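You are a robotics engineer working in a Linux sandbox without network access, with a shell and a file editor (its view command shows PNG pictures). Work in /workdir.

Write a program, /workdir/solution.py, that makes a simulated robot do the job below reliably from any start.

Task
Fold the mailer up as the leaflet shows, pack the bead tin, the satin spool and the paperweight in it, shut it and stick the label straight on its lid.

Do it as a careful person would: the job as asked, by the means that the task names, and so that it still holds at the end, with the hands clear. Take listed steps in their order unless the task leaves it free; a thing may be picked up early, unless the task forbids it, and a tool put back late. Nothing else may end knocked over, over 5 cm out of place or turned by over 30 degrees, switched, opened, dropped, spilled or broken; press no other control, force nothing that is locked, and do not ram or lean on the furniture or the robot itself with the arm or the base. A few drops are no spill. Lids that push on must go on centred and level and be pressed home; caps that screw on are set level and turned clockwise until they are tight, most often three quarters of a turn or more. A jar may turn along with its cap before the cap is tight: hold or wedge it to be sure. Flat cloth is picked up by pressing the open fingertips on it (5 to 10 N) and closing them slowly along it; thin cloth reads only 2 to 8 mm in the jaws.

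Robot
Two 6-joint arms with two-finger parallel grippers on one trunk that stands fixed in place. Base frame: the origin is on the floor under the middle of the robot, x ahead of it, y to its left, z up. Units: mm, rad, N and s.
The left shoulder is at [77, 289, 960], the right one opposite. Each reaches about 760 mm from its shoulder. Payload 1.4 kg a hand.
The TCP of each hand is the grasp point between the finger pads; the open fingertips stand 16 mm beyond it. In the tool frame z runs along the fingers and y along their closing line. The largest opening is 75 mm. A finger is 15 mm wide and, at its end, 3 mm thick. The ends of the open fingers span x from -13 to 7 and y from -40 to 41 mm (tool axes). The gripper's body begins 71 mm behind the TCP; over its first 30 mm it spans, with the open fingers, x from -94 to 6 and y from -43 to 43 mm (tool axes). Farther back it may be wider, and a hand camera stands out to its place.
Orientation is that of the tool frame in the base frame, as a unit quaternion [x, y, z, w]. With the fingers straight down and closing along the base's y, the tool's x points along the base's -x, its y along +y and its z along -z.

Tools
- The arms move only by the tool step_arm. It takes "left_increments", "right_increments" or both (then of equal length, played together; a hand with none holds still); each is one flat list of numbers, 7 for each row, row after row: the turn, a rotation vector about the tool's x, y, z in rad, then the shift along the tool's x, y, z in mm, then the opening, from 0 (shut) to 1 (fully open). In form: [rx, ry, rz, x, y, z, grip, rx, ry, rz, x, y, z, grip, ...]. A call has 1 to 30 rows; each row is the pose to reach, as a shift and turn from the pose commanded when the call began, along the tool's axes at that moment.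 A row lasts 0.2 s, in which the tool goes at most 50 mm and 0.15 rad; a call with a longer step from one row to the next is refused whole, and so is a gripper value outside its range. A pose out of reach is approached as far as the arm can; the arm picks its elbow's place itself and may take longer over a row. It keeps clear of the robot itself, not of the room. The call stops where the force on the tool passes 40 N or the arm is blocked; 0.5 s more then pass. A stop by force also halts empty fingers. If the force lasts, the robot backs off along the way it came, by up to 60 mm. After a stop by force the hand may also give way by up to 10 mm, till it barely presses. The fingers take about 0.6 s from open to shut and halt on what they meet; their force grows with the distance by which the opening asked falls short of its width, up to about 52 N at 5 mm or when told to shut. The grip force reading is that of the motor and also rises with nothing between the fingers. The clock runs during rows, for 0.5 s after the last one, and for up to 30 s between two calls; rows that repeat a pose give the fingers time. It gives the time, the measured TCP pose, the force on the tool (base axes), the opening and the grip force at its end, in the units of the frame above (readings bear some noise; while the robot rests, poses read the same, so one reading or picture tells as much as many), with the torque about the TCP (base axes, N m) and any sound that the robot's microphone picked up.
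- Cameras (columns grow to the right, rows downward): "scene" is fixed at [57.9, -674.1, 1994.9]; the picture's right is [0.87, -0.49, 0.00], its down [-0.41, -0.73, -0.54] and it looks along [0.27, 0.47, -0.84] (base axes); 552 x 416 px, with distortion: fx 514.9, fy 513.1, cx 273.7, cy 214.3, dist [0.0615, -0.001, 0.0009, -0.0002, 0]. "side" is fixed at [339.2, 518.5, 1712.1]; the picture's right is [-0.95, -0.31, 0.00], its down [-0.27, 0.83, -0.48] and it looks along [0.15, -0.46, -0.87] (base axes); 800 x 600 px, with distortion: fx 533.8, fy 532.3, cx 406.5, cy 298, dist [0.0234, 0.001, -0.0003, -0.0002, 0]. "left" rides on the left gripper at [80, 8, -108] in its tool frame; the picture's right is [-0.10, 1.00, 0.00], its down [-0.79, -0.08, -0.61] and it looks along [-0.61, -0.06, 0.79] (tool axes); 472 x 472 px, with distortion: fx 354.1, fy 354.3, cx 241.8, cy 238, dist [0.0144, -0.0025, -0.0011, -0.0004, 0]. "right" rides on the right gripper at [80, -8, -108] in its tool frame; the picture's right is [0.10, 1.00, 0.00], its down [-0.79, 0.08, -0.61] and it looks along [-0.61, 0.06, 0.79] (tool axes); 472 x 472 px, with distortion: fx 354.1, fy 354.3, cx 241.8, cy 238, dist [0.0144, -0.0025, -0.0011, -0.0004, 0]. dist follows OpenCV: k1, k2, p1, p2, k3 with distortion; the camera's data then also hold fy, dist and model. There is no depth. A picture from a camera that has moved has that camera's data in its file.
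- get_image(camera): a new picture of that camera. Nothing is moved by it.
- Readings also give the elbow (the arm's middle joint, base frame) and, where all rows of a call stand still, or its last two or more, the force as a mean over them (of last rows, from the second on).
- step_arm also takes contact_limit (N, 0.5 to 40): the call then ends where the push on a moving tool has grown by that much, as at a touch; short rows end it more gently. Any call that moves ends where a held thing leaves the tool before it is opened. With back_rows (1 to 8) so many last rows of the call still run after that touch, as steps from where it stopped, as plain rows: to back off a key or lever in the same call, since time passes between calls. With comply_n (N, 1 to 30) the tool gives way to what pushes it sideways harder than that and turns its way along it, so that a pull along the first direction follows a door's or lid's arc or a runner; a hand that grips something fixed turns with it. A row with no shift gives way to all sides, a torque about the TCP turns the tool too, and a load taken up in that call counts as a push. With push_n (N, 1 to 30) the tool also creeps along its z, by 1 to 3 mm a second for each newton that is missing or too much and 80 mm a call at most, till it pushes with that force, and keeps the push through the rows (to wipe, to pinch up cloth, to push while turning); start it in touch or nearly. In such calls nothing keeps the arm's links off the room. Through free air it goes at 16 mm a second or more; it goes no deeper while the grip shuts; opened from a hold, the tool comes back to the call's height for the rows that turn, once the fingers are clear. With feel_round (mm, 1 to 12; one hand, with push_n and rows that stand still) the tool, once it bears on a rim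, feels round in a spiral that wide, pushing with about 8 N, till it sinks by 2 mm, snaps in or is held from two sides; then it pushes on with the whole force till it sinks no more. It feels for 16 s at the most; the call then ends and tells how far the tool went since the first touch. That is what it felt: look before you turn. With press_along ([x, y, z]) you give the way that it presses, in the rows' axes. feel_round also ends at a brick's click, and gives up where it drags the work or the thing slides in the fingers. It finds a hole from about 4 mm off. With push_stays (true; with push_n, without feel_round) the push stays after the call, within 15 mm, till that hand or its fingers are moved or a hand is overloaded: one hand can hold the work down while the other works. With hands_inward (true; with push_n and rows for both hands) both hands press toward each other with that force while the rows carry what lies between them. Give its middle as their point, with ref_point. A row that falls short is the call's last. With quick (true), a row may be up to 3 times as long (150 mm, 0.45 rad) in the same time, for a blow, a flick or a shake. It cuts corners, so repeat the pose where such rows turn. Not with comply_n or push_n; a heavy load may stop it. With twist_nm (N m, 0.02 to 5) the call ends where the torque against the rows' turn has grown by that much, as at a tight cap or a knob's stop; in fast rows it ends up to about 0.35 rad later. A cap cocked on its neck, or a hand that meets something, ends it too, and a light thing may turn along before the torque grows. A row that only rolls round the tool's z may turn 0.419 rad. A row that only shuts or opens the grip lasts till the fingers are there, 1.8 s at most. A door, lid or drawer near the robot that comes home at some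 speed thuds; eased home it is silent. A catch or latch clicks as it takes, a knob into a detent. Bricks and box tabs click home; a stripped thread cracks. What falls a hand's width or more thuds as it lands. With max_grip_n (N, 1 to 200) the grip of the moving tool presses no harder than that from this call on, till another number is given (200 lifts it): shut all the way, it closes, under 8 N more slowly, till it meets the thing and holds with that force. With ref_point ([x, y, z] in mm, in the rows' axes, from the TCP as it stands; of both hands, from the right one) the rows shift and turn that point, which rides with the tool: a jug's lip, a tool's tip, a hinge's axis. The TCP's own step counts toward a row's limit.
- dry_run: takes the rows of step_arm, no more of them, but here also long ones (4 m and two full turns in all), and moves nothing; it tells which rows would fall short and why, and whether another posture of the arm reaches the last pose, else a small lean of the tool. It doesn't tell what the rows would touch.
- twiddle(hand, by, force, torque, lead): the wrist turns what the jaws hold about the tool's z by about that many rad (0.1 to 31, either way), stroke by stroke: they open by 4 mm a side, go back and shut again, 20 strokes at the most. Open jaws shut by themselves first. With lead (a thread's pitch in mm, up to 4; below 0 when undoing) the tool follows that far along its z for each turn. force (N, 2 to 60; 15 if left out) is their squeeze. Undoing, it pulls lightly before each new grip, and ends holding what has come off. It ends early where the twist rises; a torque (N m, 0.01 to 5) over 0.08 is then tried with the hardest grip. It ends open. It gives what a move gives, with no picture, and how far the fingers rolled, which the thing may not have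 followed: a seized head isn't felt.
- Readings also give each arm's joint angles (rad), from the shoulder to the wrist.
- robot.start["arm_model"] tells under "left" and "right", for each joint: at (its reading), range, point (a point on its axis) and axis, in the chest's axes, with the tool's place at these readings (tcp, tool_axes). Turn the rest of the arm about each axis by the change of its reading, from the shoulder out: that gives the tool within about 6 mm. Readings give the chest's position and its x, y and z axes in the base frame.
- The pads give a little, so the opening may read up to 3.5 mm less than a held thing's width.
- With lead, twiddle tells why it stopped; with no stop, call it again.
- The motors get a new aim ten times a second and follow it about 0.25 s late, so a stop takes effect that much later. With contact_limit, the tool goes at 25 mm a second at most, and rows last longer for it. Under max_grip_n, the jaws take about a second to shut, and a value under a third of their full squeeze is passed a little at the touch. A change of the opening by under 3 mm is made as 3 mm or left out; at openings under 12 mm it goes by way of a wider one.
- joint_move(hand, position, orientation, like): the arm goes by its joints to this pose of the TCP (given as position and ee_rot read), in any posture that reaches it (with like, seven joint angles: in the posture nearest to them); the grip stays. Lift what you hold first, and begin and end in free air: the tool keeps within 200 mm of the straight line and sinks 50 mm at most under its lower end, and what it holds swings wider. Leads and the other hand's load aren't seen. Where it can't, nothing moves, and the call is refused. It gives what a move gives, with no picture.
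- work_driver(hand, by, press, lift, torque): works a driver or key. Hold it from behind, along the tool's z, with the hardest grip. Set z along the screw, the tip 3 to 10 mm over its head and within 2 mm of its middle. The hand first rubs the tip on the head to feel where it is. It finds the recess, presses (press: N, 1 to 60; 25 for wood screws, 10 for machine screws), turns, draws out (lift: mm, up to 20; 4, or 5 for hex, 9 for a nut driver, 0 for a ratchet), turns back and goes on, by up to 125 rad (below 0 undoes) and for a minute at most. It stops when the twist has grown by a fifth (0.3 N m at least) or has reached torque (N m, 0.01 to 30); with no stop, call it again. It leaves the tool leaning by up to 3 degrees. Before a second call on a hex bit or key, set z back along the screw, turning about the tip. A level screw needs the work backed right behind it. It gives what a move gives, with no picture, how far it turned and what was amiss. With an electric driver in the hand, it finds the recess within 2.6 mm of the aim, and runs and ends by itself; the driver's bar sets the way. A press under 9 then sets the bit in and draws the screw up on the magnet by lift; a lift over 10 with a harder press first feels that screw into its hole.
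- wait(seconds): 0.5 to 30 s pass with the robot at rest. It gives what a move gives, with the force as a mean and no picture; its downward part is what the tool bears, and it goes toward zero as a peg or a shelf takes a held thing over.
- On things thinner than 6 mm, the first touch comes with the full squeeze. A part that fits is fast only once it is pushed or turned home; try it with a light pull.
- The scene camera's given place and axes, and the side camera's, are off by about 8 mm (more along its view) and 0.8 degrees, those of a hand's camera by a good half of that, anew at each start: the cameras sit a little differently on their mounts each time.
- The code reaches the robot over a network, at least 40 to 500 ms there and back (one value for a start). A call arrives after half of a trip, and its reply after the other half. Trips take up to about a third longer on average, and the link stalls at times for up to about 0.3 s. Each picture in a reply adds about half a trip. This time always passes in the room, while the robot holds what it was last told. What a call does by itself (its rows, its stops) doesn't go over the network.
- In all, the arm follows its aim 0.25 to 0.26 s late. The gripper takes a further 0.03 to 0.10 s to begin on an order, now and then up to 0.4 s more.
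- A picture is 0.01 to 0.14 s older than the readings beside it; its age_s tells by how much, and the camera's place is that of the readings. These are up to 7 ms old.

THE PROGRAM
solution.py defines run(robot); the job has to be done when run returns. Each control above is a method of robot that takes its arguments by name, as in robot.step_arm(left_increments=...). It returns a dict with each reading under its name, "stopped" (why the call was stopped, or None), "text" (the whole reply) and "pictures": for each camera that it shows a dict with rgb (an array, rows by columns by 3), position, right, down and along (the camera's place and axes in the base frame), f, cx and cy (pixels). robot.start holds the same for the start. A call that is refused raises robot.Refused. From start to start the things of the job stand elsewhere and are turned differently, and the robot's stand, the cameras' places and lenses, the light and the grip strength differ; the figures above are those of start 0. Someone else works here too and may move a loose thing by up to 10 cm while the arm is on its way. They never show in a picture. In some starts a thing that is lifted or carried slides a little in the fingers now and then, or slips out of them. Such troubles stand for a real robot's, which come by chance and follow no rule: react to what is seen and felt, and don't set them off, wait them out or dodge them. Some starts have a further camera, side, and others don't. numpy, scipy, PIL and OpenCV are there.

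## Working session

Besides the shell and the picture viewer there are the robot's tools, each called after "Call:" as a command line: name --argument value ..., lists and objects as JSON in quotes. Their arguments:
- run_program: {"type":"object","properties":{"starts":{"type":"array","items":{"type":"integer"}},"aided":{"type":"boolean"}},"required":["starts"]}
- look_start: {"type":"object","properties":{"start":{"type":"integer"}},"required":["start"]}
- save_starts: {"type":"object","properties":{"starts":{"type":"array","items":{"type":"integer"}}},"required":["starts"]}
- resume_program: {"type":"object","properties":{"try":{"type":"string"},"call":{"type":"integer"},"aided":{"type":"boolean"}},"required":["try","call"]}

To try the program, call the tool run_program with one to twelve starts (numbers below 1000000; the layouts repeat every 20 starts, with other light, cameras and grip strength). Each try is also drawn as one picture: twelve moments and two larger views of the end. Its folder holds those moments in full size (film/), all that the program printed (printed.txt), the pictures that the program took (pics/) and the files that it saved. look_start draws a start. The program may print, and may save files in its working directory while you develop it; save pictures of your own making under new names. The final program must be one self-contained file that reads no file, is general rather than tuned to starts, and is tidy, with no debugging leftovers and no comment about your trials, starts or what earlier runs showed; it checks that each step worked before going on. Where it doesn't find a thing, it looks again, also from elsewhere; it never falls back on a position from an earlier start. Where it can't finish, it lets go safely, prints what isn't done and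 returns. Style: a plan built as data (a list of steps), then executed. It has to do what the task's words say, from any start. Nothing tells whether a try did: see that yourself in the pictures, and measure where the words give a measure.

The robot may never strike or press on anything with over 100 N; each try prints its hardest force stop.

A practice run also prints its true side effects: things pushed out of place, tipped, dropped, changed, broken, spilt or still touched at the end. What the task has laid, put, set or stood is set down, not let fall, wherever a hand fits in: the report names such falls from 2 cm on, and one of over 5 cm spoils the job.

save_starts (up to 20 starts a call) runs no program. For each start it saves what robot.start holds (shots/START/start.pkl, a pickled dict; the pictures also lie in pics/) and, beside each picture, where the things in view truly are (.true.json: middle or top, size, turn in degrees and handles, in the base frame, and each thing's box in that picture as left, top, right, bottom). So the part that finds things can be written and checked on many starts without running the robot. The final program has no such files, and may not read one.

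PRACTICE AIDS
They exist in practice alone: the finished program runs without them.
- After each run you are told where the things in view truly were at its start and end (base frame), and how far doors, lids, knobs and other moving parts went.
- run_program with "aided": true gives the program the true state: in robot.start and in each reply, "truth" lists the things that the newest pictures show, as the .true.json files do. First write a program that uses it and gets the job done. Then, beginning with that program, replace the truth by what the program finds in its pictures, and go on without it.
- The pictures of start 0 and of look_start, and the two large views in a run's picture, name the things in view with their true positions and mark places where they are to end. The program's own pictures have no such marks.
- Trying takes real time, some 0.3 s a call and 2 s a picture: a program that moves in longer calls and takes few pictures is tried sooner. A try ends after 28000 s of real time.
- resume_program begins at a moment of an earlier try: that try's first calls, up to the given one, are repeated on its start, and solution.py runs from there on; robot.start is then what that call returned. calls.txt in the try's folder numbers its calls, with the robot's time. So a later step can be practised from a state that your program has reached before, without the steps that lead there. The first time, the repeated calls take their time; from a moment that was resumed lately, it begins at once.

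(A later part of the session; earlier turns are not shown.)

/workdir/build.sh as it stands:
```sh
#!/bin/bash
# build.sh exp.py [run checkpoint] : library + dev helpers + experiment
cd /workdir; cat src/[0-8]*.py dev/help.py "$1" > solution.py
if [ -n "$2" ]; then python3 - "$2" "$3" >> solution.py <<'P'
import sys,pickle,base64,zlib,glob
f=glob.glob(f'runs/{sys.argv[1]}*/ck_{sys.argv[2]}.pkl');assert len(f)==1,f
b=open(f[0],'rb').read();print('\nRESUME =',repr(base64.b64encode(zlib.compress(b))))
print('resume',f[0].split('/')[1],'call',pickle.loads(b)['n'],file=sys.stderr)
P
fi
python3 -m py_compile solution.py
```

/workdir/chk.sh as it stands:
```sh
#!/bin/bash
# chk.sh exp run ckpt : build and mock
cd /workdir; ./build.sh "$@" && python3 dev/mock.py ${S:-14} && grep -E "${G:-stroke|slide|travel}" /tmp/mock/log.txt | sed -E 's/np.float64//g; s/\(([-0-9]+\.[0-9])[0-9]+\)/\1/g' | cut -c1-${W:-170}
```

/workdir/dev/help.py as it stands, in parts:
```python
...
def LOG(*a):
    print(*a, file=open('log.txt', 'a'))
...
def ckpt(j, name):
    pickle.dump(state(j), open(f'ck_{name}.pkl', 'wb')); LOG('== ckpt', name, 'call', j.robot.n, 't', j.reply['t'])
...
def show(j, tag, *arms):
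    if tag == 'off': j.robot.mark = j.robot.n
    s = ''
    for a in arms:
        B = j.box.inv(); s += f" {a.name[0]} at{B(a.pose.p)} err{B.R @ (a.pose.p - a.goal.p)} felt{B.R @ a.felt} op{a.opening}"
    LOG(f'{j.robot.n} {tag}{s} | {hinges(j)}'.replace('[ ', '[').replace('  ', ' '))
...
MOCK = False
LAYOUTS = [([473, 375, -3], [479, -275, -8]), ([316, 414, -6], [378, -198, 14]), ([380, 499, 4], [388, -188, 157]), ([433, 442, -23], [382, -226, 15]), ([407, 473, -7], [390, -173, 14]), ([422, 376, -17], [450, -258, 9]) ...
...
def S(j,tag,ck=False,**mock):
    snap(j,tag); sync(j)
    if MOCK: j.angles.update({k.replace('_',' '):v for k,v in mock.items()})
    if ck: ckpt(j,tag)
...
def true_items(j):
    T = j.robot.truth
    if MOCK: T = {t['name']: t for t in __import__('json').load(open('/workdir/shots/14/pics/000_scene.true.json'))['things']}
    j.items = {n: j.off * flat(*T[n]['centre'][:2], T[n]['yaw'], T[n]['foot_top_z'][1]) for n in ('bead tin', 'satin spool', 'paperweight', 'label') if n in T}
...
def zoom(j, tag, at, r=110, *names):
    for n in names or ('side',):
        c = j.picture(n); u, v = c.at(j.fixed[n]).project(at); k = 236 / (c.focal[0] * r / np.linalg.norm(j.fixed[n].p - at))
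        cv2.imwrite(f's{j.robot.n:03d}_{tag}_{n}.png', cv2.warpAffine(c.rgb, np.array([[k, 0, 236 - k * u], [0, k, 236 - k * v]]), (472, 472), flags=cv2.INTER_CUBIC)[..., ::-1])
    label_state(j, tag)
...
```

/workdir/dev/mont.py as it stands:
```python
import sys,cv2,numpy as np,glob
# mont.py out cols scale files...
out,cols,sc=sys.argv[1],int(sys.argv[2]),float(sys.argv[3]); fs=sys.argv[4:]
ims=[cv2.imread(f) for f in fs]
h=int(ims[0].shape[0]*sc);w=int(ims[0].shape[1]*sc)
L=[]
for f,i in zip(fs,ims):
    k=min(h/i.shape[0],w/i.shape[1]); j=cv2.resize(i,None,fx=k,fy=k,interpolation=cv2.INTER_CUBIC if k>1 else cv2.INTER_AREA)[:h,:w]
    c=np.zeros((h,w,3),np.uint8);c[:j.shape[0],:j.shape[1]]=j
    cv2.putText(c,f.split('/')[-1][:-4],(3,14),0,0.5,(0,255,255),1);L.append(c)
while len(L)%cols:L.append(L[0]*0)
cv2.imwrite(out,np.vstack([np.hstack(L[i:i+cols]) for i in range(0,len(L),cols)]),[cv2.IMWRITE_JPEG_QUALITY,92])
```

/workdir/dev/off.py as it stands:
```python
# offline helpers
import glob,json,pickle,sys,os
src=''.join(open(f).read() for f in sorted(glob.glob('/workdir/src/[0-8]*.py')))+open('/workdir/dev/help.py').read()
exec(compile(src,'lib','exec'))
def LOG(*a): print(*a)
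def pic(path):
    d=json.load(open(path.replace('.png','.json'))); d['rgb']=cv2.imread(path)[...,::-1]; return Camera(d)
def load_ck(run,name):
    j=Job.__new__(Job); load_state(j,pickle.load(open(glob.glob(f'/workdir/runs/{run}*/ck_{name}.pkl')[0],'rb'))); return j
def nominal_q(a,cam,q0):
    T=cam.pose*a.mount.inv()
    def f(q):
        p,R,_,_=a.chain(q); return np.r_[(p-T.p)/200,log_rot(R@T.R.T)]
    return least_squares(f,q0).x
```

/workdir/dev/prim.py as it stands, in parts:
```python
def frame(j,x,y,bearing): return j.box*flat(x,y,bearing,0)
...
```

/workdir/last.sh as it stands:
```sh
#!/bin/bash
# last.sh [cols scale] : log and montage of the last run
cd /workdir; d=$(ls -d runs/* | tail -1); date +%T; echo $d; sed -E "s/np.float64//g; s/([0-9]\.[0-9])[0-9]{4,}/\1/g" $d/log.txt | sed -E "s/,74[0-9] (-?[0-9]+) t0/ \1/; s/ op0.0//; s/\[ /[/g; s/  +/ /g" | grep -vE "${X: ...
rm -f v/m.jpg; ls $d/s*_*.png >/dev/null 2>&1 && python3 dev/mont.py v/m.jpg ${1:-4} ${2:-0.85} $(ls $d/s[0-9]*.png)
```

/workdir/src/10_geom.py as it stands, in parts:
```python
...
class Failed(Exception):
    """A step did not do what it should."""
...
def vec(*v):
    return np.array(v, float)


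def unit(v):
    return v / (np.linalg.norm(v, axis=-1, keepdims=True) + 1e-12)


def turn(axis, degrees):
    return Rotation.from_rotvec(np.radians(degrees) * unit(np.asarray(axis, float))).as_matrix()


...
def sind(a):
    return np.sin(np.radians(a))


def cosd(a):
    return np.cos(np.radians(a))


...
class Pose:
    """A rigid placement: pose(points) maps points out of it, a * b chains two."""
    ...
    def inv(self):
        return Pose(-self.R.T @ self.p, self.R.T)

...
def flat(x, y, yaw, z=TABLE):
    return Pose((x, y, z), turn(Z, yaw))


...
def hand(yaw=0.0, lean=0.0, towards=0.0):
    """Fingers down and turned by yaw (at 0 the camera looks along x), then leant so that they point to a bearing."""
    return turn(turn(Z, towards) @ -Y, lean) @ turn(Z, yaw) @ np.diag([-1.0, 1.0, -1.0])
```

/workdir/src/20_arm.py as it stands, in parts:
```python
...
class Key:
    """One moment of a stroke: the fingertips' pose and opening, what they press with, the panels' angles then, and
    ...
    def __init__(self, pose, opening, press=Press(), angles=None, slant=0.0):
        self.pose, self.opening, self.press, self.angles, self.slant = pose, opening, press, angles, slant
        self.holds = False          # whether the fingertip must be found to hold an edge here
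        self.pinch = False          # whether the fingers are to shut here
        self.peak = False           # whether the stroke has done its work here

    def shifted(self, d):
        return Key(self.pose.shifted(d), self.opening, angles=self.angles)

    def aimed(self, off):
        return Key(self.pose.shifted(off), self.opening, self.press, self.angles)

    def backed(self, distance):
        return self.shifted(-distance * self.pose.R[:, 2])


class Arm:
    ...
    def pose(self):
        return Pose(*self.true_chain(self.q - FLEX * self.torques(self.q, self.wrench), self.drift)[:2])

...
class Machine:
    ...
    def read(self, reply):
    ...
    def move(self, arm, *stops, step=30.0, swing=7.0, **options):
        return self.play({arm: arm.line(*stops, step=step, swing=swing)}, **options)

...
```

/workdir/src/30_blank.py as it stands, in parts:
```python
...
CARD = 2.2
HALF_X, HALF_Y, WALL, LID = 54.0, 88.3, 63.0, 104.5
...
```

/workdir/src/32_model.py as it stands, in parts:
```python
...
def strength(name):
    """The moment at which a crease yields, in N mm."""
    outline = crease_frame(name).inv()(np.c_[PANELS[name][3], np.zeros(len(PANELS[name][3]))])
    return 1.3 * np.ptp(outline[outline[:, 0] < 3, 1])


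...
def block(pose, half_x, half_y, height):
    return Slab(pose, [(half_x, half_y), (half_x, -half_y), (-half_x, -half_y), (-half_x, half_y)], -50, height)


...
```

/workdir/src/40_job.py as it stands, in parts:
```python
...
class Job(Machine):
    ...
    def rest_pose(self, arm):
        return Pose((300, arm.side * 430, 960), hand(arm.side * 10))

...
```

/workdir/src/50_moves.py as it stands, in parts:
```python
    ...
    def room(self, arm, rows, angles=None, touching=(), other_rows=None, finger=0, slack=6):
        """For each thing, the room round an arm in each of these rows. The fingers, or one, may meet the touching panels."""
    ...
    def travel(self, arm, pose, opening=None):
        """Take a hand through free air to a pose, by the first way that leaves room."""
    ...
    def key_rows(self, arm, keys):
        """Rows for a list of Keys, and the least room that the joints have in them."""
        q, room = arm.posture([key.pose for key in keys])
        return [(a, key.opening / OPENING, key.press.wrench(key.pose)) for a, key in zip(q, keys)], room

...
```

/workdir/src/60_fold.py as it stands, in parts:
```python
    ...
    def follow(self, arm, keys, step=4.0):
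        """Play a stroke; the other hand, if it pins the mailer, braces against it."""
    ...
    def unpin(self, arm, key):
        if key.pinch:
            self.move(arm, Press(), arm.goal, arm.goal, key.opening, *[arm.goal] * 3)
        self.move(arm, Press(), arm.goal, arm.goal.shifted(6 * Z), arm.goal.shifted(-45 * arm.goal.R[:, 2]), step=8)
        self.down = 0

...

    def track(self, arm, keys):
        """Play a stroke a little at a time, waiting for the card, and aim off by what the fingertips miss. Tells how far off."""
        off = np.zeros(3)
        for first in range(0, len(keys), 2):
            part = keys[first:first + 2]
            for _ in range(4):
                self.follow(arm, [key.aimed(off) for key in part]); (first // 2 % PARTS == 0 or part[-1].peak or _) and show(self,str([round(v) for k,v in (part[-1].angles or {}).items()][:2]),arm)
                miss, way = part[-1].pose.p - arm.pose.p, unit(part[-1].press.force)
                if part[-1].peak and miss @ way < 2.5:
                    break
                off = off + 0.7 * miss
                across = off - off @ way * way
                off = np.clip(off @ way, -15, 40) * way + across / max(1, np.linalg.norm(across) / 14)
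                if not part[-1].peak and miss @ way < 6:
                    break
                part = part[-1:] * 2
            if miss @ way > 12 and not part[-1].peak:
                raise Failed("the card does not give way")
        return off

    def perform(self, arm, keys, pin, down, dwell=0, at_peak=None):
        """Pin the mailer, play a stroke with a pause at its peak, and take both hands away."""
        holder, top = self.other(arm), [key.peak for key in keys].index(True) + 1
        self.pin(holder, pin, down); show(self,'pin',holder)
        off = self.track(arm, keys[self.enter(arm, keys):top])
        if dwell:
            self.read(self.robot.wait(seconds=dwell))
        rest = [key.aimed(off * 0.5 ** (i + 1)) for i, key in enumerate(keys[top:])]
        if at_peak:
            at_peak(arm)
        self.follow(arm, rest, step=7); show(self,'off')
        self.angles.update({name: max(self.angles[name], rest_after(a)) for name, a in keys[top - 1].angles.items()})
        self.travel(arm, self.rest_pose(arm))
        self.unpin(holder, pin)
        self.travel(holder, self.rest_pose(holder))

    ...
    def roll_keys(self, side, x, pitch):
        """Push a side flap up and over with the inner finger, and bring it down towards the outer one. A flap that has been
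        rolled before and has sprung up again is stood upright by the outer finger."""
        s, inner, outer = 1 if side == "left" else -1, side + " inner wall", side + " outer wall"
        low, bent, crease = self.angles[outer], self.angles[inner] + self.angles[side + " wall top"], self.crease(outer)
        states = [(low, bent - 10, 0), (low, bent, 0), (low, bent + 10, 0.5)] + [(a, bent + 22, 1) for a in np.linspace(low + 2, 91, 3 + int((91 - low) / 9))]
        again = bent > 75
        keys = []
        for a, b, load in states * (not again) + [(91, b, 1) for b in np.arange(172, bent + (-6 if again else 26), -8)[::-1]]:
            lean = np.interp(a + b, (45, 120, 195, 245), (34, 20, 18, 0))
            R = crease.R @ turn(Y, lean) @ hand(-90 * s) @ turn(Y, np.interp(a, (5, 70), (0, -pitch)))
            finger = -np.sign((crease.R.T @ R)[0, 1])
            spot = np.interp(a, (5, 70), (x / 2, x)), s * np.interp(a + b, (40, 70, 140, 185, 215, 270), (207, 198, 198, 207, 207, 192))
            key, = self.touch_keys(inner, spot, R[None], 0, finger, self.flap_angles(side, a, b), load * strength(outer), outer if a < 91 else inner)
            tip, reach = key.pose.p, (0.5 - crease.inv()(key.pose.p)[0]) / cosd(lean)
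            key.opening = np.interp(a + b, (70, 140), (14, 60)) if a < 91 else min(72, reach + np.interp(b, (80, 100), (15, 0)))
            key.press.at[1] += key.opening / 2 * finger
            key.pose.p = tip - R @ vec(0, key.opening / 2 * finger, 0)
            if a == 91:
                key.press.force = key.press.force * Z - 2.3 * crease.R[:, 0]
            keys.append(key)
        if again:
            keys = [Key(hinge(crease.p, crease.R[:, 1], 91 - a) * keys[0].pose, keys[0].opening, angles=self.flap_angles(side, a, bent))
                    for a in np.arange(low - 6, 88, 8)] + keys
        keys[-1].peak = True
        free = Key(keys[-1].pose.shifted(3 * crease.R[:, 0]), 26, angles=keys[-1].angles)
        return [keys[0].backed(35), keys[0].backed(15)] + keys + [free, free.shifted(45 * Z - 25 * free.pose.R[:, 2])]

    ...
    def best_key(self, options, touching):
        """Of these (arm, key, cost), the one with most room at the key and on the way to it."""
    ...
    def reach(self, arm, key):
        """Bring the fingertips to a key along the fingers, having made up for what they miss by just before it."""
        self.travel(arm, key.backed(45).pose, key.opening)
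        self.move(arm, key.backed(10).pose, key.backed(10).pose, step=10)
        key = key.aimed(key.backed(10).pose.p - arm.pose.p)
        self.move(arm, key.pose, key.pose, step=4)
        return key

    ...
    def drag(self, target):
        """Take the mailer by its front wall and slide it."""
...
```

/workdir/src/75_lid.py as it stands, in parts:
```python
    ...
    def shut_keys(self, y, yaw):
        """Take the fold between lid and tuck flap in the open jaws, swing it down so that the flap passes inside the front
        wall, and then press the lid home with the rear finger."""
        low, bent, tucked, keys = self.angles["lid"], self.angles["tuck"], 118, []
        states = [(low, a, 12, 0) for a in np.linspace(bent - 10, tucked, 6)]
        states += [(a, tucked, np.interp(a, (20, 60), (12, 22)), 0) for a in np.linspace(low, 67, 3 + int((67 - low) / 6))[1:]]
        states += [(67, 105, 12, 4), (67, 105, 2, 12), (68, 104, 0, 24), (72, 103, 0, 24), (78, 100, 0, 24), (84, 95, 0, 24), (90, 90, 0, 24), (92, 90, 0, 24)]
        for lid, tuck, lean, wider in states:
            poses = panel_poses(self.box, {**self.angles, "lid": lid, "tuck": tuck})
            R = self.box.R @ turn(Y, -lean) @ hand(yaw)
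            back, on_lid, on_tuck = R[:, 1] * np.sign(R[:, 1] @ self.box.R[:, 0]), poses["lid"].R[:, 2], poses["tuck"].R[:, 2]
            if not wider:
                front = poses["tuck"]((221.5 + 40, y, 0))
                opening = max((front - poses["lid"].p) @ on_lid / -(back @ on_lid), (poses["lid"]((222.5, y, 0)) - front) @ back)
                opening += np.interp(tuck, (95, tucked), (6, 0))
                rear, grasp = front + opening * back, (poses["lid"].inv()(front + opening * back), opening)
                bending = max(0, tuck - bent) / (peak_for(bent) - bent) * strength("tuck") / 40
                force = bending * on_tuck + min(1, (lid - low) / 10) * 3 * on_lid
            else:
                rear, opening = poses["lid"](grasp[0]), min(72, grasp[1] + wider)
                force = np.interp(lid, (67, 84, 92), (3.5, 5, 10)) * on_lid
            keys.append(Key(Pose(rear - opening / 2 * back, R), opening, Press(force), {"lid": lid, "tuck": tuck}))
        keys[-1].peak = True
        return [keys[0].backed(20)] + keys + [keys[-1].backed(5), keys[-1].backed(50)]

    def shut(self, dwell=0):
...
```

View /workdir/v/m.jpg

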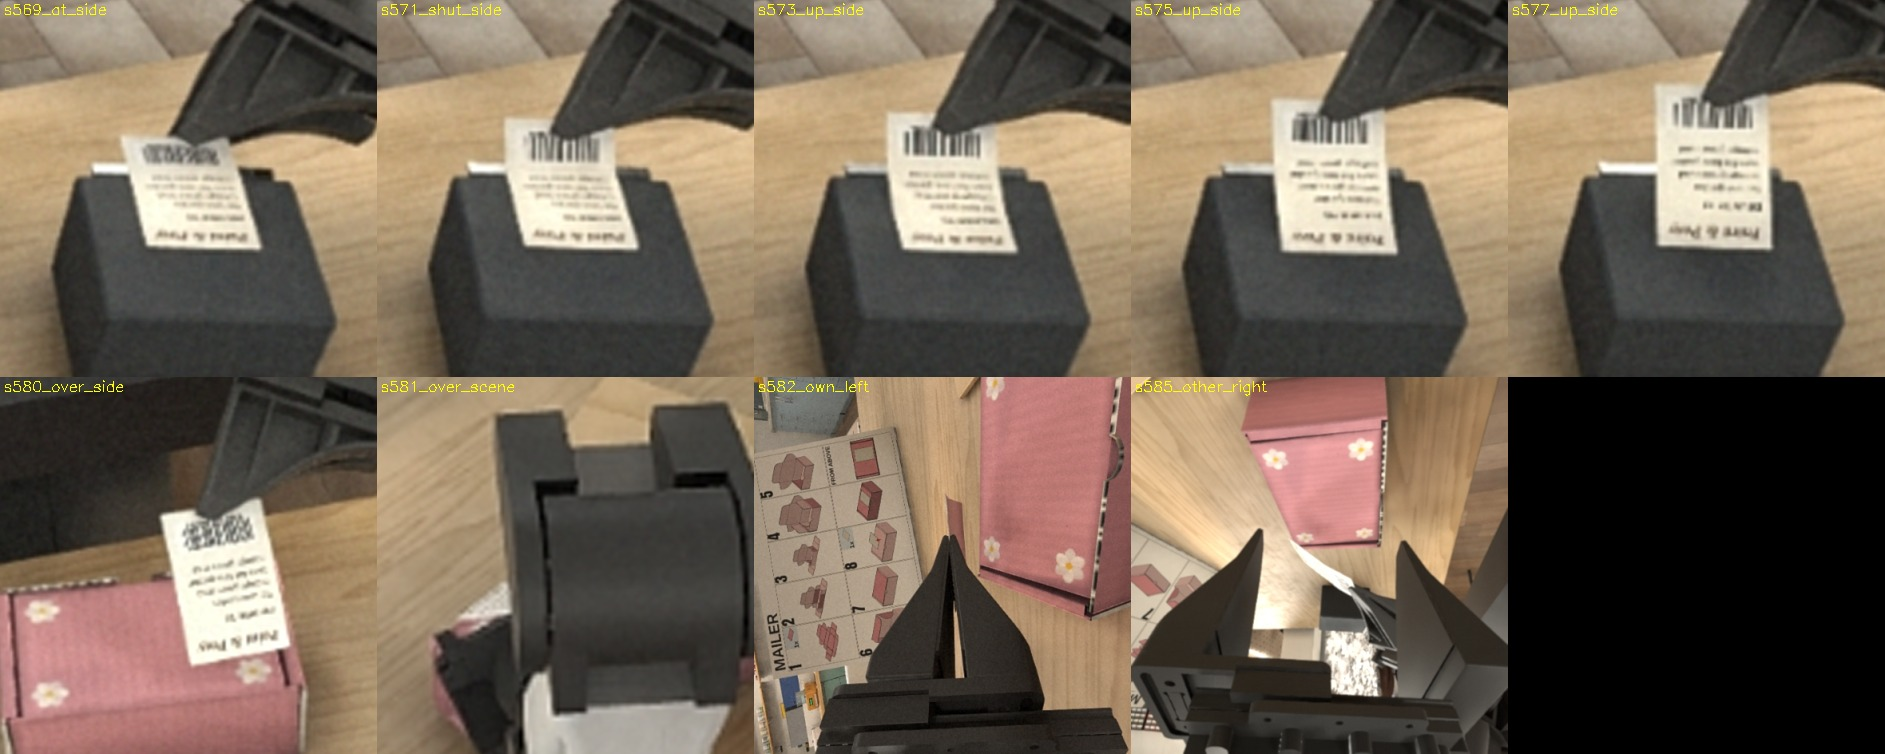

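```bash
cd /workdir && cat > src/78_label.py <<'P'

    # ------------------------------------------------------------ labelling

    def label_grips(self):
        """Ways to take the label by its free end, in its own frame."""
        return [Pose((-32, 0, 4), turn(Y, pitch - 90) @ hand(yaw) @ turn(Y, spin))
                for pitch in (20, 27, 34, 41) for yaw in (-90, 90) for spin in (0, -15, 15, -30, 30, -45, 45)]

    def peel(self):
        arm, label, target = self.left, self.items["label"], self.box * Pose((0, 0, WALL + CARD))
        grips = self.label_grips()
        rows, joints = self.key_rows(arm, [Key(target * grip, 0) for grip in grips])
        later = np.minimum(100 * joints, np.min([*self.room(arm, rows, touching=["lid"]).values()], axis=0))
        options = [(arm, Key(label * grip, 26), -12 * grip.R[2, 2] + 8 * abs(grip.R[1, 2]) + max(0, 8 - room)) for grip, room in zip(grips, later)]
        key = self.best_key(options, ["feeder"])[1]
        self.label_grip = label.inv() * key.pose
        LOG('  grip', self.label_grip.p, self.label_grip.R.T.ravel(), later.reshape(4, -1))
        key = self.reach(arm, key); show(self, 'at', arm); zoom(self, 'at', label.p)
        self.move(arm, 0.0, *[key.pose] * 6); show(self, 'shut', arm); zoom(self, 'shut', label.p)
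        LOG('  held', label.inv()(arm.pose.p))
        self.move(arm, key.pose.shifted(label.R @ vec(8, 0, 40)), key.pose.shifted(label.R @ vec(20, 0, 85)), step=4); show(self, 'up', arm); zoom(self, 'up', label.p)

    def lay(self):
        arm, grip = self.left, self.label_grip
        slope = np.degrees(np.arccos(abs(grip.R[2, 1]))) + 7

        def at(a, up=0):
            return self.box * Pose((45 - 78 * cosd(a), 0, WALL + up + 78 * sind(a)), grip.R)

        self.travel(arm, at(slope, 40))
        self.move(arm, *[at(slope, 12)] * 2, step=5); show(self, 'over', arm); zoom(self, 'over', self.box((0, 0, 65)))
        off = at(slope, 12).p - arm.pose.p
        for a, up in ((slope, 0), (slope - 8, 0), (16, 0), (6, 0)):
            self.move(arm, *[at(a, up).shifted(off)] * 2, step=3); show(self, 'lay', arm); zoom(self, 'lay', self.box((0, 0, 65)))
        keys = [(self.right, Key(self.box * Pose((18, 0, WALL + 6 * abs(R[2, 0])), R), 30), 5 * (1 + R[2, 2]))
                for yaw in (-90, 0, 90) for lean in (0, 15, -15, 30, -30) for R in [hand(yaw) @ turn(Y, lean)]]
        pin = self.best_key(keys, ["lid"])[1]
        self.pin(self.right, pin, 8); show(self, 'pin', self.right); zoom(self, 'pin', self.box((0, 0, 65)))
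        here = arm.goal
        self.move(arm, 14, *[here] * 4); zoom(self, 'open', self.box((0, 0, 65)))
        for d in (15, 40):
            self.move(arm, here.shifted(self.box.R @ vec(-d, 0, 4 + d / 5)), step=3); show(self, 'out', arm); zoom(self, 'out', self.box((0, 0, 65)))
        self.travel(arm, self.rest_pose(arm))
        self.unpin(self.right, pin)
        self.travel(self.right, self.rest_pose(self.right)); zoom(self, 'free', self.box((0, 0, 65)))
P
cat > dev/e5.py <<'P'
def experiment(j):
    true_items(j); j.items['label'] = j.items['label']*Pose((0,0,-1),turn(Z,90))
    j.things['feeder']=block(j.things['feeder'].pose,59,60,74)
    j.peel(); ckpt(j,'peeled')
    j.lay(); ckpt(j,'laid')
P
time G='push|stroke|travel|best_key|grip|^ \[' W=260 ./chk.sh dev/e5.py 077 shut
```

```text
EXC
mock t 36 Traceback (most recent call last):
  File "solution.py", line 1488, in run
  File "solution.py", line 1563, in experiment
  File "solution.py", line 1400, in lay
  File "solution.py", line 405, in move
  File "solution.py", line 334, in line
Failed: the left hand cannot reach [300.  38. 818.]


  best_key 4.3 left [-10.7 396.6  79. ] [-0.7 -0.7  0.3 -0.5  0.2 -0.8  0.5 -0.7 -0.5]
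  grip [-32.   0.   4.] [-0.4 -0.9  0.3 -0.6  0.  -0.8  0.7 -0.5 -0.5] [[ -33.4  -33.1  -19.5  -36.3   -3.4  -34.8  -57.2  -34.8  -82.3  -25.2 -160.   -34.4 -201.1  -39.6]
 [ -12.1  -12.    -6.6  -15.9    5.8  -12.7  -41.6  -31.1  -80.6  -14.5 -140.6  -15.  -181.   -25.2]
 [  10.     2.9   12.7    2.6    8.8    5.5  -32.3  -36.4  -77.3  -10.3 -125.4    4.1 -163.1   -8. ]
 [  17.2   16.9   15.    15.7   11.5   14.5  -27.4  -38.9  -73.2  -15.  -112.8   -0.  -147.     0.1]]
  best_key 18.0 right [18.  0. 63.] [-1.  0.  0. -0.  1.  0.  0.  0. -1.]resume 077_start14 call 565

real	0m1.734s
user	0m1.824s
sys	0m0.121s
```

```bash
cd /workdir && cat > /tmp/t1.py <<'P'
exec(open('/workdir/dev/off.py').read())
j=load_ck('077','shut'); arm=j.left; j.things={}
G=[(p,y,s) for p in (20,27,34,41,48) for y in (-90,90) for s in (0,-15,15,-30,30,-45,45)]
grips=[Pose((-32,0,4),turn(Y,p-90)@hand(y)@turn(Y,s)) for p,y,s in G]
def score(frame,touch):
    rows,jo=j.key_rows(arm,[Key(frame*g,20).backed(b) for b in (0,30) for g in grips])
    return np.minimum(100*jo,np.min([*j.room(arm,rows,touching=touch,other_rows=[]).values()],axis=0)).reshape(2,-1).min(0)
F=[]
j.box=flat(900,0,0)
for n,(f,b) in enumerate(LAYOUTS):
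    j.things={'feeder':block(flat(*f),59,60,74)}
    s=score(flat(*f,815)*Pose((-39,0,0)),['feeder']); F.append(s)
    print(n,f,[G[i] for i in np.nonzero(s>8)[0]][:7],int((s>8).sum()))
j.things={}
for x in (360,400,440):
  for y in (40,100,160):
    o=[]
    for yaw in (15,0,-15,-30,-45):
        j.box=flat(x,y,yaw); s=score(j.box*Pose((0,0,65)),['lid'])
        ok=[(np.minimum(s,f)>8) for f in F]
        o.append((sum(k.any() for k in ok), max([G[k.argmax()][0] for k in ok])))
    print(x,y,o)
P
python3 /tmp/t1.py | sed 's/np.int64//g'
```

```text
0 [473, 375, -3] [(20, -90, -15), (20, -90, 45), (20, 90, 0), (20, 90, 15), (20, 90, 30), (20, 90, 45), (27, -90, -15)] 52
1 [316, 414, -6] [(41, 90, 45), (48, 90, 45)] 2
2 [380, 499, 4] [(20, 90, 30), (27, 90, 0), (27, 90, 15), (27, 90, 30), (34, -90, 45), (34, 90, 0), (34, 90, -15)] 22
3 [433, 442, -23] [(20, 90, 0), (20, 90, -15), (20, 90, 15), (27, 90, 0), (27, 90, -15), (27, 90, 15), (27, 90, -30)] 21
4 [407, 473, -7] [(20, 90, -15), (20, 90, 15), (20, 90, 30), (27, 90, 0), (27, 90, -15), (27, 90, 15), (27, 90, 30)] 24
5 [422, 376, -17] [(20, 90, 15), (20, 90, 30), (27, 90, 0), (27, 90, 15), (27, 90, 30), (34, 90, 0), (34, 90, -15)] 22
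6 [467, 346, -11] [(20, -90, -15), (20, 90, 0), (20, 90, 15), (20, 90, 30), (20, 90, 45), (27, -90, 30), (27, -90, 45)] 44
7 [371, 490, 2] [(20, 90, 30), (27, 90, 0), (27, 90, 15), (27, 90, 30), (34, 90, 0), (34, 90, -15), (34, 90, 15)] 18
8 [314, 480, -26] [(20, 90, 0), (27, 90, 0), (34, 90, 0), (34, 90, 15), (41, 90, 0), (41, 90, -15), (41, 90, 15)] 9
9 [464, 511, -30] [(20, 90, 0), (20, 90, -15), (20, 90, -30), (20, 90, -45), (27, 90, 0), (27, 90, -15), (27, 90, -30)] 20
10 [373, 363, 13] [(27, -90, 45), (34, -90, 30), (34, -90, 45), (34, 90, 45), (41, -90, 15), (41, -90, 30), (41, -90, 45)] 14
11 [374, 392, -7] [(27, 90, 45), (34, 90, 0), (34, 90, 15), (34, 90, 30), (34, 90, 45), (41, -90, 45), (41, 90, 0)] 15
12 [413, 430, 10] [(20, -90, 45), (20, 90, 45), (27, -90, 30), (27, -90, 45), (27, 90, 15), (27, 90, 30), (27, 90, 45)] 35
13 [498, 459, -29] [(20, 90, 0), (20, 90, -15), (20, 90, 15), (20, 90, -30), (27, 90, 0), (27, 90, -15), (27, 90, 15)] 25
14 [408, 413, -17] [(20, 90, 15), (20, 90, 30), (27, 90, 0), (27, 90, -15), (27, 90, 15), (27, 90, 30), (34, 90, 0)] 19
15 [474, 324, 5] [(20, -90, 15), (20, -90, 30), (20, -90, 45), (20, 90, 30), (20, 90, 45), (27, -90, 15), (27, -90, -30)] 49
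16 [389, 331, 23] [(20, -90, 45), (27, -90, 15), (27, -90, 30), (27, -90, 45), (34, -90, 0), (34, -90, 15), (34, -90, 30)] 18
17 [381, 425, 34] [(20, -90, 30), (20, -90, 45), (27, -90, 15), (27, -90, 30), (27, -90, 45), (34, -90, 0), (34, -90, 15)] 21
18 [432, 378, -24] [(20, 90, 0), (20, 90, 15), (20, 90, 30), (27, 90, 0), (27, 90, -15), (27, 90, 15), (27, 90, 30)] 25
19 [338, 528, -5] [(20, 90, 15), (27, 90, 0), (27, 90, 15), (34, 90, 0), (34, 90, 15), (41, 90, 0), (41, 90, -15)] 15
360 40 [((9), 48), ((9), 48), ((18), 48), ((19), 48), ((19), 48)]
360 100 [((9), 48), ((9), 48), ((19), 48), ((19), 48), ((19), 48)]
360 160 [((9), 48), ((18), 48), ((19), 48), ((19), 48), ((19), 48)]
400 40 [((9), 48), ((9), 48), ((19), 48), ((19), 48), ((19), 48)]
400 100 [((9), 48), ((18), 48), ((19), 48), ((19), 48), ((19), 48)]
400 160 [((9), 48), ((18), 48), ((19), 48), ((19), 48), ((19), 48)]
440 40 [((9), 48), ((9), 48), ((19), 48), ((19), 48), ((19), 48)]
440 100 [((9), 48), ((18), 48), ((19), 48), ((19), 48), ((19), 48)]
440 160 [((9), 48), ((19), 48), ((19), 48), ((19), 48), ((19), 48)]
```

```bash
cd /workdir && python3 - <<'P'
s=open('src/75_lid.py').read()
s=s.replace("np.interp(a, (20, 60), (12, 22))","np.interp(a, (15, 55), (12, 30))").replace("221.5 + 40","221.5 + 37").replace('strength("tuck") / 40','strength("tuck") / 37')
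s=s.replace("(67, 105, 12, 4), (67, 105, 2, 12)","(67, 105, 20, 4), (67, 105, 12, 8), (67, 105, 4, 14)")
s=s.replace("min(1, (lid - low) / 10) * 3 * on_lid","np.interp(lid - low, (0, 10, 50), (0, 3, 4)) * on_lid")
s=s.replace('''        keys[-1].peak = True
''','''            keys[-1].firm = lid == 67 and not wider
        keys[-1].peak = True
''')
open('src/75_lid.py','w').write(s)
s=open('src/20_arm.py').read()
s=s.replace('''        self.peak = False ''','''        self.firm = False           # whether the fingertips must have got here before they go on
        self.peak = False ''')
open('src/20_arm.py','w').write(s)
s=open('src/60_fold.py').read()
a=s.index('    def track(self'); b=s.index('    def perform(self')
s=s[:a]+'''    def track(self, arm, keys):
        """Play a stroke a little at a time, waiting for the card, and aim off by what the fingertips miss. Tells how far off."""
        off, part = np.zeros(3), []
        for i, key in enumerate(keys):
            part.append(key)
            if len(part) < 2 and not (key.firm or key.peak):
                continue
            for _ in range(4):
                self.follow(arm, [step.aimed(off) for step in part]); (i // 2 % PARTS == 0 or key.peak or _) and show(self,str([round(v) for k,v in (key.angles or {}).items()][:2]),arm)
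                miss, way = key.pose.p - arm.pose.p, unit(key.press.force)
                there = miss @ way < (2.5 if key.firm or key.peak else 6)
                if not (there and key.peak):
                    off = off + 0.7 * miss
                    across = off - off @ way * way
                    off = np.clip(off @ way, -15, 40) * way + across / max(1, np.linalg.norm(across) / 14)
                if there:
                    break
                part = [key, key]
            if miss @ way > 12 and not key.peak:
                raise Failed("the card does not give way")
            part = []
        return off

'''+s[b:]
open('src/60_fold.py','w').write(s)
P
cat > dev/e5.py <<'P'
PARTS=1
def experiment(j):
    j.drag(j.off*flat(385,100,-25)); S(j,'placed',True)
    j.shut(); S(j,'shut',True)
    if not MOCK and j.angles['lid']<85: return
    true_items(j); j.items['label'] = j.items['label']*Pose((0,0,-1),turn(Z,90))
    j.things['feeder']=block(j.things['feeder'].pose,59,60,74)
    j.peel(); ckpt(j,'peeled')
    j.lay(); ckpt(j,'laid')
P
time G='push|stroke|travel|best_key|grip|^ \[' W=260 ./chk.sh dev/e5.py 077 rwing
```

```text
EXC
mock t 94 Traceback (most recent call last):
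  File "solution.py", line 1493, in run
  File "solution.py", line 1572, in experiment
  File "solution.py", line 1405, in lay
  File "solution.py", line 406, in move
  File "solution.py", line 335, in line
Failed: the left hand cannot reach [309. 133. 823.]


  best_key 12.8 right [-53.9   2.8  42.5] [-0.  -1.  -0.3 -1.   0.   0.  -0.   0.3 -1. ]
  stroke [(17.5, 'front wall'), (17.5, 'front wall'), (17.5, 'front wall'), (17.5, 'front wall'), (-100.0, 'reach'), (-100.0, 'reach'), (-100.0, 'reach'), (-100.0, 'reach')]
  best_key 12.6 left [-171.4  285.7   79. ] [ 0.1 -1.  -0.  -0.4 -0.1 -0.9  0.9  0.1 -0.5]
  grip [-32.   0.   4.] [-0.  -1.  -0.  -0.5  0.  -0.9  0.9 -0.  -0.5] [[-21.1 -31.6 -23.7 -23.6 -21.8   6.   -5.  -28.8 -23.9 -10.9 -17.4   3.2 -24.1  -5. ]
 [  0.    7.1  -7.3   9.7  -2.1   8.   -4.9   9.7   7.8   8.8  -2.2   5.4 -29.4  -4.9]
 [ 12.   11.9   9.9  12.    7.4   9.9  -3.5  12.   11.9  11.    9.1   7.7 -30.8  -3.5]
 [ 13.6  13.4  13.   13.2   9.9  11.8  -1.1  13.6  13.4  13.    7.5   9.9 -30.   -1.1]]
  best_key 17.8 right [18.  -0.  64.6] [-0.  -1.  -0.3 -1.   0.   0.   0.   0.3 -1. ]resume 077_start14 call 546

real	0m4.980s
user	0m4.815s
sys	0m0.192s
```

```bash
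cd /workdir && python3 - <<'P'
s=open('src/78_label.py').read()
s=s.replace('''[Key(target * grip, 0) for grip in grips])
        later = np.minimum(100 * joints, np.min([*self.room(arm, rows, touching=["lid"]).values()], axis=0))''','''[Key(target * grip, 0).shifted(target.R @ d) for d in ((-40, 0, 12), (0, 0, 0), (0, 0, 20), (12, 0, 50), (12, 0, 95)) for grip in grips])
        later = np.minimum(100 * joints, np.min([*self.room(arm, rows, touching=["lid"]).values()], axis=0)).reshape(5, -1).min(axis=0)''')
open('src/78_label.py','w').write(s)
P
time G='push|stroke|travel|best_key|grip|^ \[' W=260 ./chk.sh dev/e5.py 077 rwing
```

```text
mock t 109 ok
  best_key 12.8 right [-53.9   2.8  42.5] [-0.  -1.  -0.3 -1.   0.   0.  -0.   0.3 -1. ]
  stroke [(17.5, 'front wall'), (17.5, 'front wall'), (17.5, 'front wall'), (17.5, 'front wall'), (-100.0, 'reach'), (-100.0, 'reach'), (-100.0, 'reach'), (-100.0, 'reach')]
  best_key 10.1 left [-171.4  285.7   79. ] [ 0.1 -1.  -0.  -0.6 -0.1 -0.8  0.7  0.1 -0.7]
  grip [-32.   0.   4.] [-0.  -1.  -0.  -0.7  0.  -0.8  0.8 -0.  -0.7] [[-33.4 -59.5 -31.2 -47.3 -38.3   3.7 -25.1 -55.6 -47.4 -26.7 -32.1  -4.  -53.9  -5. ]
 [-24.2 -15.6 -22.6  -2.3 -22.5   8.  -20.7 -10.8 -17.4   0.8 -22.2   5.4 -53.6  -4.9]
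 [-12.3  -2.6 -11.9   3.3  -7.7   9.9 -14.    1.4  -4.2  11.   -9.9   7.7 -50.5  -3.5]
 [  1.8   9.8   0.7  12.7   7.5  11.8  -3.5  10.7  11.2  13.   -0.7   9.9 -46.1  -1.1]]
  best_key 17.8 right [18.  -0.  64.6] [-0.  -1.  -0.3 -1.   0.   0.   0.   0.3 -1. ]resume 077_start14 call 546

real	0m4.855s
user	0m4.914s
sys	0m0.168s
```

Call:
resume_program --try "077_start14" --call 546 --aided true

```text
start 14: the program ran to its end; ended at 1673 s after 64 calls; force stops 0; side effects: none; picture: runs/080_start14/film.png
truly, at the start (base frame, mm): mailer middle [356.0, 108.0, 741.0], turned -88.0 degrees; bead tin middle [399.0, -214.0, 758.0], turned -74.0 degrees; mailer inside top [360.0, 108.0, 743.0], turned -88.0 degrees; satin spool middle [312.0, -230.0, 758.0], turned -74.0 degrees; paperweight middle [482.0, -185.0, 758.0], turned -68.0 degrees; label middle [371.0, 424.0, 815.0], turned -107.0 degrees; mailer left outer wall middle [352.0, 228.0, 741.0], turned to -0.0 degrees (shut 90.0, open 0.0); mailer left wall top middle [350.0, 263.0, 741.0], turned to 0.0 degrees (shut 90.0, open 0.0); mailer left front ear middle [268.0, 213.0, 741.0], turned to -0.0 degrees (shut 90.0, open 0.0); mailer left back ear middle [436.0, 220.0, 741.0], turned to 0.0 degrees (shut 90.0, open 0.0); mailer front wall middle [271.0, 105.0, 741.0], turned to 0.0 degrees (shut 90.0, open 0.0); mailer left inner wall middle [349.0, 297.0, 741.0], turned to 0.0 degrees (shut 90.0, open 0.0); mailer back wall middle [442.0, 111.0, 741.0], turned to -0.0 degrees (shut 90.0, open 0.0); mailer left lid wing middle [522.0, 215.0, 741.0], turned to 0.0 degrees (shut 90.0, open 0.0); mailer lid middle [526.0, 115.0, 741.0], turned to -0.0 degrees (shut 90.0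, open 0.0); mailer right outer wall middle [361.0, -12.0, 741.0], turned to -0.0 degrees (shut 90.0, open 0.0)
truly, at the end (base frame, mm): mailer middle [386.0, 100.0, 741.0], turned -115.0 degrees; label middle [392.0, 101.0, 804.0], turned -115.0 degrees; label feeder middle [408.0, 412.0, 777.0], turned -107.0 degrees; mailer left wall top middle [422.0, 178.0, 805.0], turned to 89.0 degrees (shut 90.0, open 0.0); order picking board middle [398.0, -209.0, 744.0], turned -74.0 degrees; mailer left outer wall middle [424.0, 181.0, 773.0], turned to 89.6 degrees (shut 90.0, open 0.0); mailer left lid wing middle [420.0, 170.0, 779.0], turned to 89.1 degrees (shut 90.0, open 0.0); mailer left inner wall middle [421.0, 174.0, 774.0], turned to 90.4 degrees (shut 90.0, open 0.0); mailer front wall middle [337.0, 123.0, 773.0], turned to 89.4 degrees (shut 90.0, open 0.0); mailer lid middle [386.0, 100.0, 802.0], turned to 91.5 degrees (shut 90.0, open 0.0); mailer back wall middle [434.0, 78.0, 773.0], turned to 91.0 degrees (shut 90.0, open 0.0); mailer right wall top middle [350.0, 23.0, 805.0], turned to 88.9 degrees (shut 90.0, open 0.0)
truly, parts that move: mailer left outer wall turns from 90 (shut) to 0 (open) degrees: -0 at the start, -0 to 89.6 on the way, 89.6 at the end; mailer left wall top turns from 90 (shut) to 0 (open) degrees: 0 at the start, 0 to 89.1 on the way, 89 at the end; mailer left front ear turns from 90 (shut) to 0 (open) degrees: -0 at the start, -0 to -0 on the way, -0 at the end; mailer left back ear turns from 90 (shut) to 0 (open) degrees: 0 at the start, 0 to 0 on the way, 0 at the end; mailer front wall turns from 90 (shut) to 0 (open) degrees: 0 at the start, 0 to 91.2 on the way, 89.4 at the end; mailer left inner wall turns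 from 90 (shut) to 0 (open) degrees: 0 at the start, 0 to 90.4 on the way, 90.4 at the end; mailer back wall turns from 90 (shut) to 0 (open) degrees: -0 at the start, -0 to 91.2 on the way, 91 at the end; mailer left lid wing turns from 90 (shut) to 0 (open) degrees: 0 at the start, 0 to 89.1 on the way, 89.1 at the end
```

```bash
cd /workdir && N=100 X='^ pin |push|lag|slide|best_key|stroke|state|^ \[' W=200 ./last.sh 6 0.66 | sed "s/'size': \[60.0, 90.0, 0.0\], //"
```

```text
06:07:24
runs/080_start14
550 pinched r at[-54. 2.4 41.9] err[0.6 0.4 -0.6] felt[0.1 -0.1 0.1] op2.5 | M362,39 1 Lwt=89.0 Low=89.6 tuckflap=68.7 Rlidwg=95.0 Rwt=89.0 lid=-1.0 Row=89.6 Riw=90.3 Rbe=89.5 fw=90.3 bw=89.4
551 dragged r at[-24.3 86.9 42. ] err[-1.2 -0.4 -0.5] felt[0.4 0.2 -0.3] op2.5 | M385,102,743 -25 t1 
554 snap placed | M385,102 -25 Llidwg=87.9 Liw=90.3
== ckpt placed call 554 t 1574.3
556 [0, 71] l at[43.3 1.1 186.3] err[0.1 1.1 -0.7] felt[0.8 -0. -1.4] op42.6 | M385,102 -25 tuckflap=73.4
557 [0, 94] l at[38.7 2. 171.3] err[-3. 2.8 -1.5] felt[0.7 -0.3 -2.2] op45.5 | M385,102 -25 tuckflap=95.0 lid=2.0
558 [0, 118] l at[41.5 -0. 154.3] err[-2. 2.2 -3.6] felt[2. -0.2 -3.3] op37.5 | M385,102 -25 tuckflap=123.8 lid=1.0
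559 [10, 118] l at[21.8 0.5 146. ] err[-5. 2.7 -6.2] felt[-0.2 -0.3 -2.9] op34.7 | M385,102 -25 tuckflap=121.7 lid=9.7 bw=91.0
560 [20, 118] l at[14.6 0.7 142.7] err[0. 3.2 -2.7] felt[-0.4 -0.4 -3.4] op34.7 | M385,102 -25 lid=14.4
561 [31, 118] l at[3.2 0.4 134.4] err[3.7 3.4 1.5] felt[-0.5 -0.6 -3.6] op34.7 | M385,102 -25 tuckflap=122.7 lid=23.3
562 [41, 118] l at[-7.9 0.5 121.1] err[5.7 3.7 4.3] felt[0.4 -0.4 -5. ] op35.0 | M385,102 -25 tuckflap=123.7 lid=34.7
563 [51, 118] l at[-21.8 -0.1 101.1] err[1.1 3.5 1.3] felt[1.4 -0.5 -4.3] op35.6 | M386,102 -25 tuckflap=118.5 lid=52.7
564 [62, 118] l at[-21.1 -1.3 87.6] err[2.2 2.2 2. ] felt[3. -0.1 -5.2] op40.0 | M392,97 -24 tuckflap=109.5 lid=63.2
565 [67, 118] l at[-19.1 -3.3 79.3] err[4. -0.7 1.6] felt[1.7 0. -3.7] op41.4 | M395,95 -24 tuckflap=107.5 lid=69.1
566 [67, 105] l at[-33.9 -1.6 78.6] err[-3.3 -1.3 -4.7] felt[-1.3 0.1 -2.4] op50.6 | M389,99 -25 tuckflap=101.2 lid=75.6
567 [68, 104] l at[-46.6 -0.5 83.2] err[-11.7 -1.3 -8.9] felt[-0.4 -0. -0.5] op66.7 | M386,101 -25 lid=76.7
568 [78, 100] l at[-44.9 0.8 78.4] err[-13.8 -0.4 -7.5] felt[0.6 0.1 -3. ] op66.7 | M386,101 -25 tuckflap=97.5 lid=81.2
569 [90, 90] l at[-45.3 0.2 67.2] err[-16. -0.4 -6.1] felt[1.7 0.4 -8.8] op66.5 | M386,101 -25 tuckflap=88.1 lid=91.5 fw=89.3 Llidwg=89.1
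570 [92, 90] l at[-45.2 0.1 67.2] err[-17.7 -0.3 -2.9] felt[2.3 0.5 -11.5] op66.5 | M386,101 -25 
571 [92, 90] l at[-45.4 0.5 67. ] err[-17.8 0.2 -0.5] felt[2.5 0.5 -12.2] op66.5 | M386,101 -25 
572 [92, 90] l at[-45.3 0.7 66.9] err[-17.7 0.7 1.8] felt[2.7 0.6 -13. ] op66.2 | M386,101 -25 
573 [92, 90] l at[-45.2 1. 67. ] err[-17.7 1.4 4.2] felt[2.9 0.6 -14.1] op66.2 | M386,101 -25 
574 snap pressed | M386,101 -25 
575 off | M386,101 -25 
577 snap shut | M386,101 -25 
== ckpt shut call 577 t 1615.7
 grip [-32. 0. 4.] [-0. -1. -0. -0.7 0. -0.8 0.8 -0. -0.7] [[-32.7 -59.2 -30.4 -46.2 -38.3 4.7 -24.2 -55. -47.7 -25.7 -31.4 -3.1 -51.8 -2.9]
580 at l at[-182. 281.9 78.7] err[-2.6 -0.1 1.5] felt[2.1 0.7 -0.7] op26.0 | M386,101 -25 
 label at {'centre': [371.0, 424.0, 815.0], 'yaw': -107.0, 'tilt': 0, 'foot_top_z': [814.0, 816.0]} in box [-150.1 286.4 75. ] 8.0
582 shut l at[-180.9 281.9 90.1] err[-1.5 -0. 13. ] felt[8. 1.6 -7.6] | M386,101 -25 
 label shut {'centre': [376.0, 423.0, 824.0], 'yaw': -107.0, 'tilt': 0, 'foot_top_z': [815.0, 833.0]} in box [-145.1 287.6 84. ] 8.0
 held [-31.2 -0.1 15.1]
584 up l at[-160.6 285.8 163.7] err[-1. 1.1 1.5] felt[0.3 -0. -0.1] | M386,101 -25 
 label up {'centre': [386.0, 422.0, 875.0], 'yaw': -107.0, 'tilt': 47, 'foot_top_z': [843.0, 907.0]} in box [-135.7 290.9 135. ] 8.0
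== ckpt peeled call 585 t 1631.2
587 over l at[-8.1 1.8 130.9] err[-0.9 1.8 -2. ] felt[-1.1 0.1 1.7] | M386,101 -25 
 label over {'centre': [405.0, 96.0, 841.0], 'yaw': -115.0, 'tilt': 48, 'foot_top_z': [808.0, 874.0]} in box [19.3 3.5 101. ] -0.0
589 lay l at[-6.9 -0.4 120.9] err[-0.6 1.3 -2.2] felt[-1. 0.2 1.6] | M386,101 -25 
 label lay {'centre': [408.0, 94.0, 833.0], 'yaw': -115.0, 'tilt': 43, 'foot_top_z': [803.0, 864.0]} in box [22.9 3. 93. ] -0.0
591 lay l at[-14.5 -0.3 112.9] err[-0.6 1.5 -2.2] felt[-0.3 -0.1 0.9] | M386,101 -25 
 label lay {'centre': [404.0, 95.0, 830.0], 'yaw': -115.0, 'tilt': 34, 'foot_top_z': [804.0, 856.0]} in box [18.8 2.2 90. ] -0.0
593 lay l at[-29.1 -0.9 86.5] err[0. 0.9 -0. ] felt[0.5 -0.4 -0.3] | M385,101 -25 
 label lay {'centre': [394.0, 100.0, 817.0], 'yaw': -115.0, 'tilt': 5, 'foot_top_z': [806.0, 829.0]} in box [7.7 2.5 77. ] -0.0
595 lay l at[-28.3 -1.1 80.2] err[3.3 0.7 7. ] felt[2.7 -1. -3. ] | M386,100 -25 
 label lay {'centre': [394.0, 99.0, 813.0], 'yaw': -115.0, 'tilt': 3, 'foot_top_z': [803.0, 823.0]} in box [8.1 1.6 73. ] -0.0
599 pin r at[18.8 2.9 66.5] err[0.8 2.9 1.9] felt[-0. -0.8 -7.2] op29.4 | M386,100 -25 
 label pin {'centre': [394.0, 99.0, 813.0], 'yaw': -115.0, 'tilt': 3, 'foot_top_z': [803.0, 823.0]} in box [8.1 1.6 73. ] -0.0
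 label open {'centre': [392.0, 100.0, 808.0], 'yaw': -115.0, 'tilt': 3, 'foot_top_z': [803.0, 813.0]} in box [5.9 1.6 68. ] -0.0
603 out l at[-48.6 -1.1 79. ] err[-2. 0.7 -1.2] felt[2.7 -0.8 -1.9] op14.0 | M386,100 -25 
 label out {'centre': [392.0, 101.0, 804.0], 'yaw': -115.0, 'tilt': 3, 'foot_top_z': [802.0, 806.0]} in box [5.4 2.5 64. ] -0.0
605 out l at[-72.5 -1.6 84.2] err[-0.8 0.2 -1. ] felt[2.2 -0.7 -2.1] op14.0 | M386,100 -25 
 label out {'centre': [392.0, 101.0, 804.0], 'yaw': -115.0, 'tilt': 3, 'foot_top_z': [802.0, 806.0]} in box [5.4 2.5 64. ] -0.0
 label free {'centre': [392.0, 101.0, 804.0], 'yaw': -115.0, 'tilt': 3, 'foot_top_z': [802.0, 806.0]} in box [5.4 2.5 64. ] -0.0
== ckpt laid call 610 t 1673.2
```

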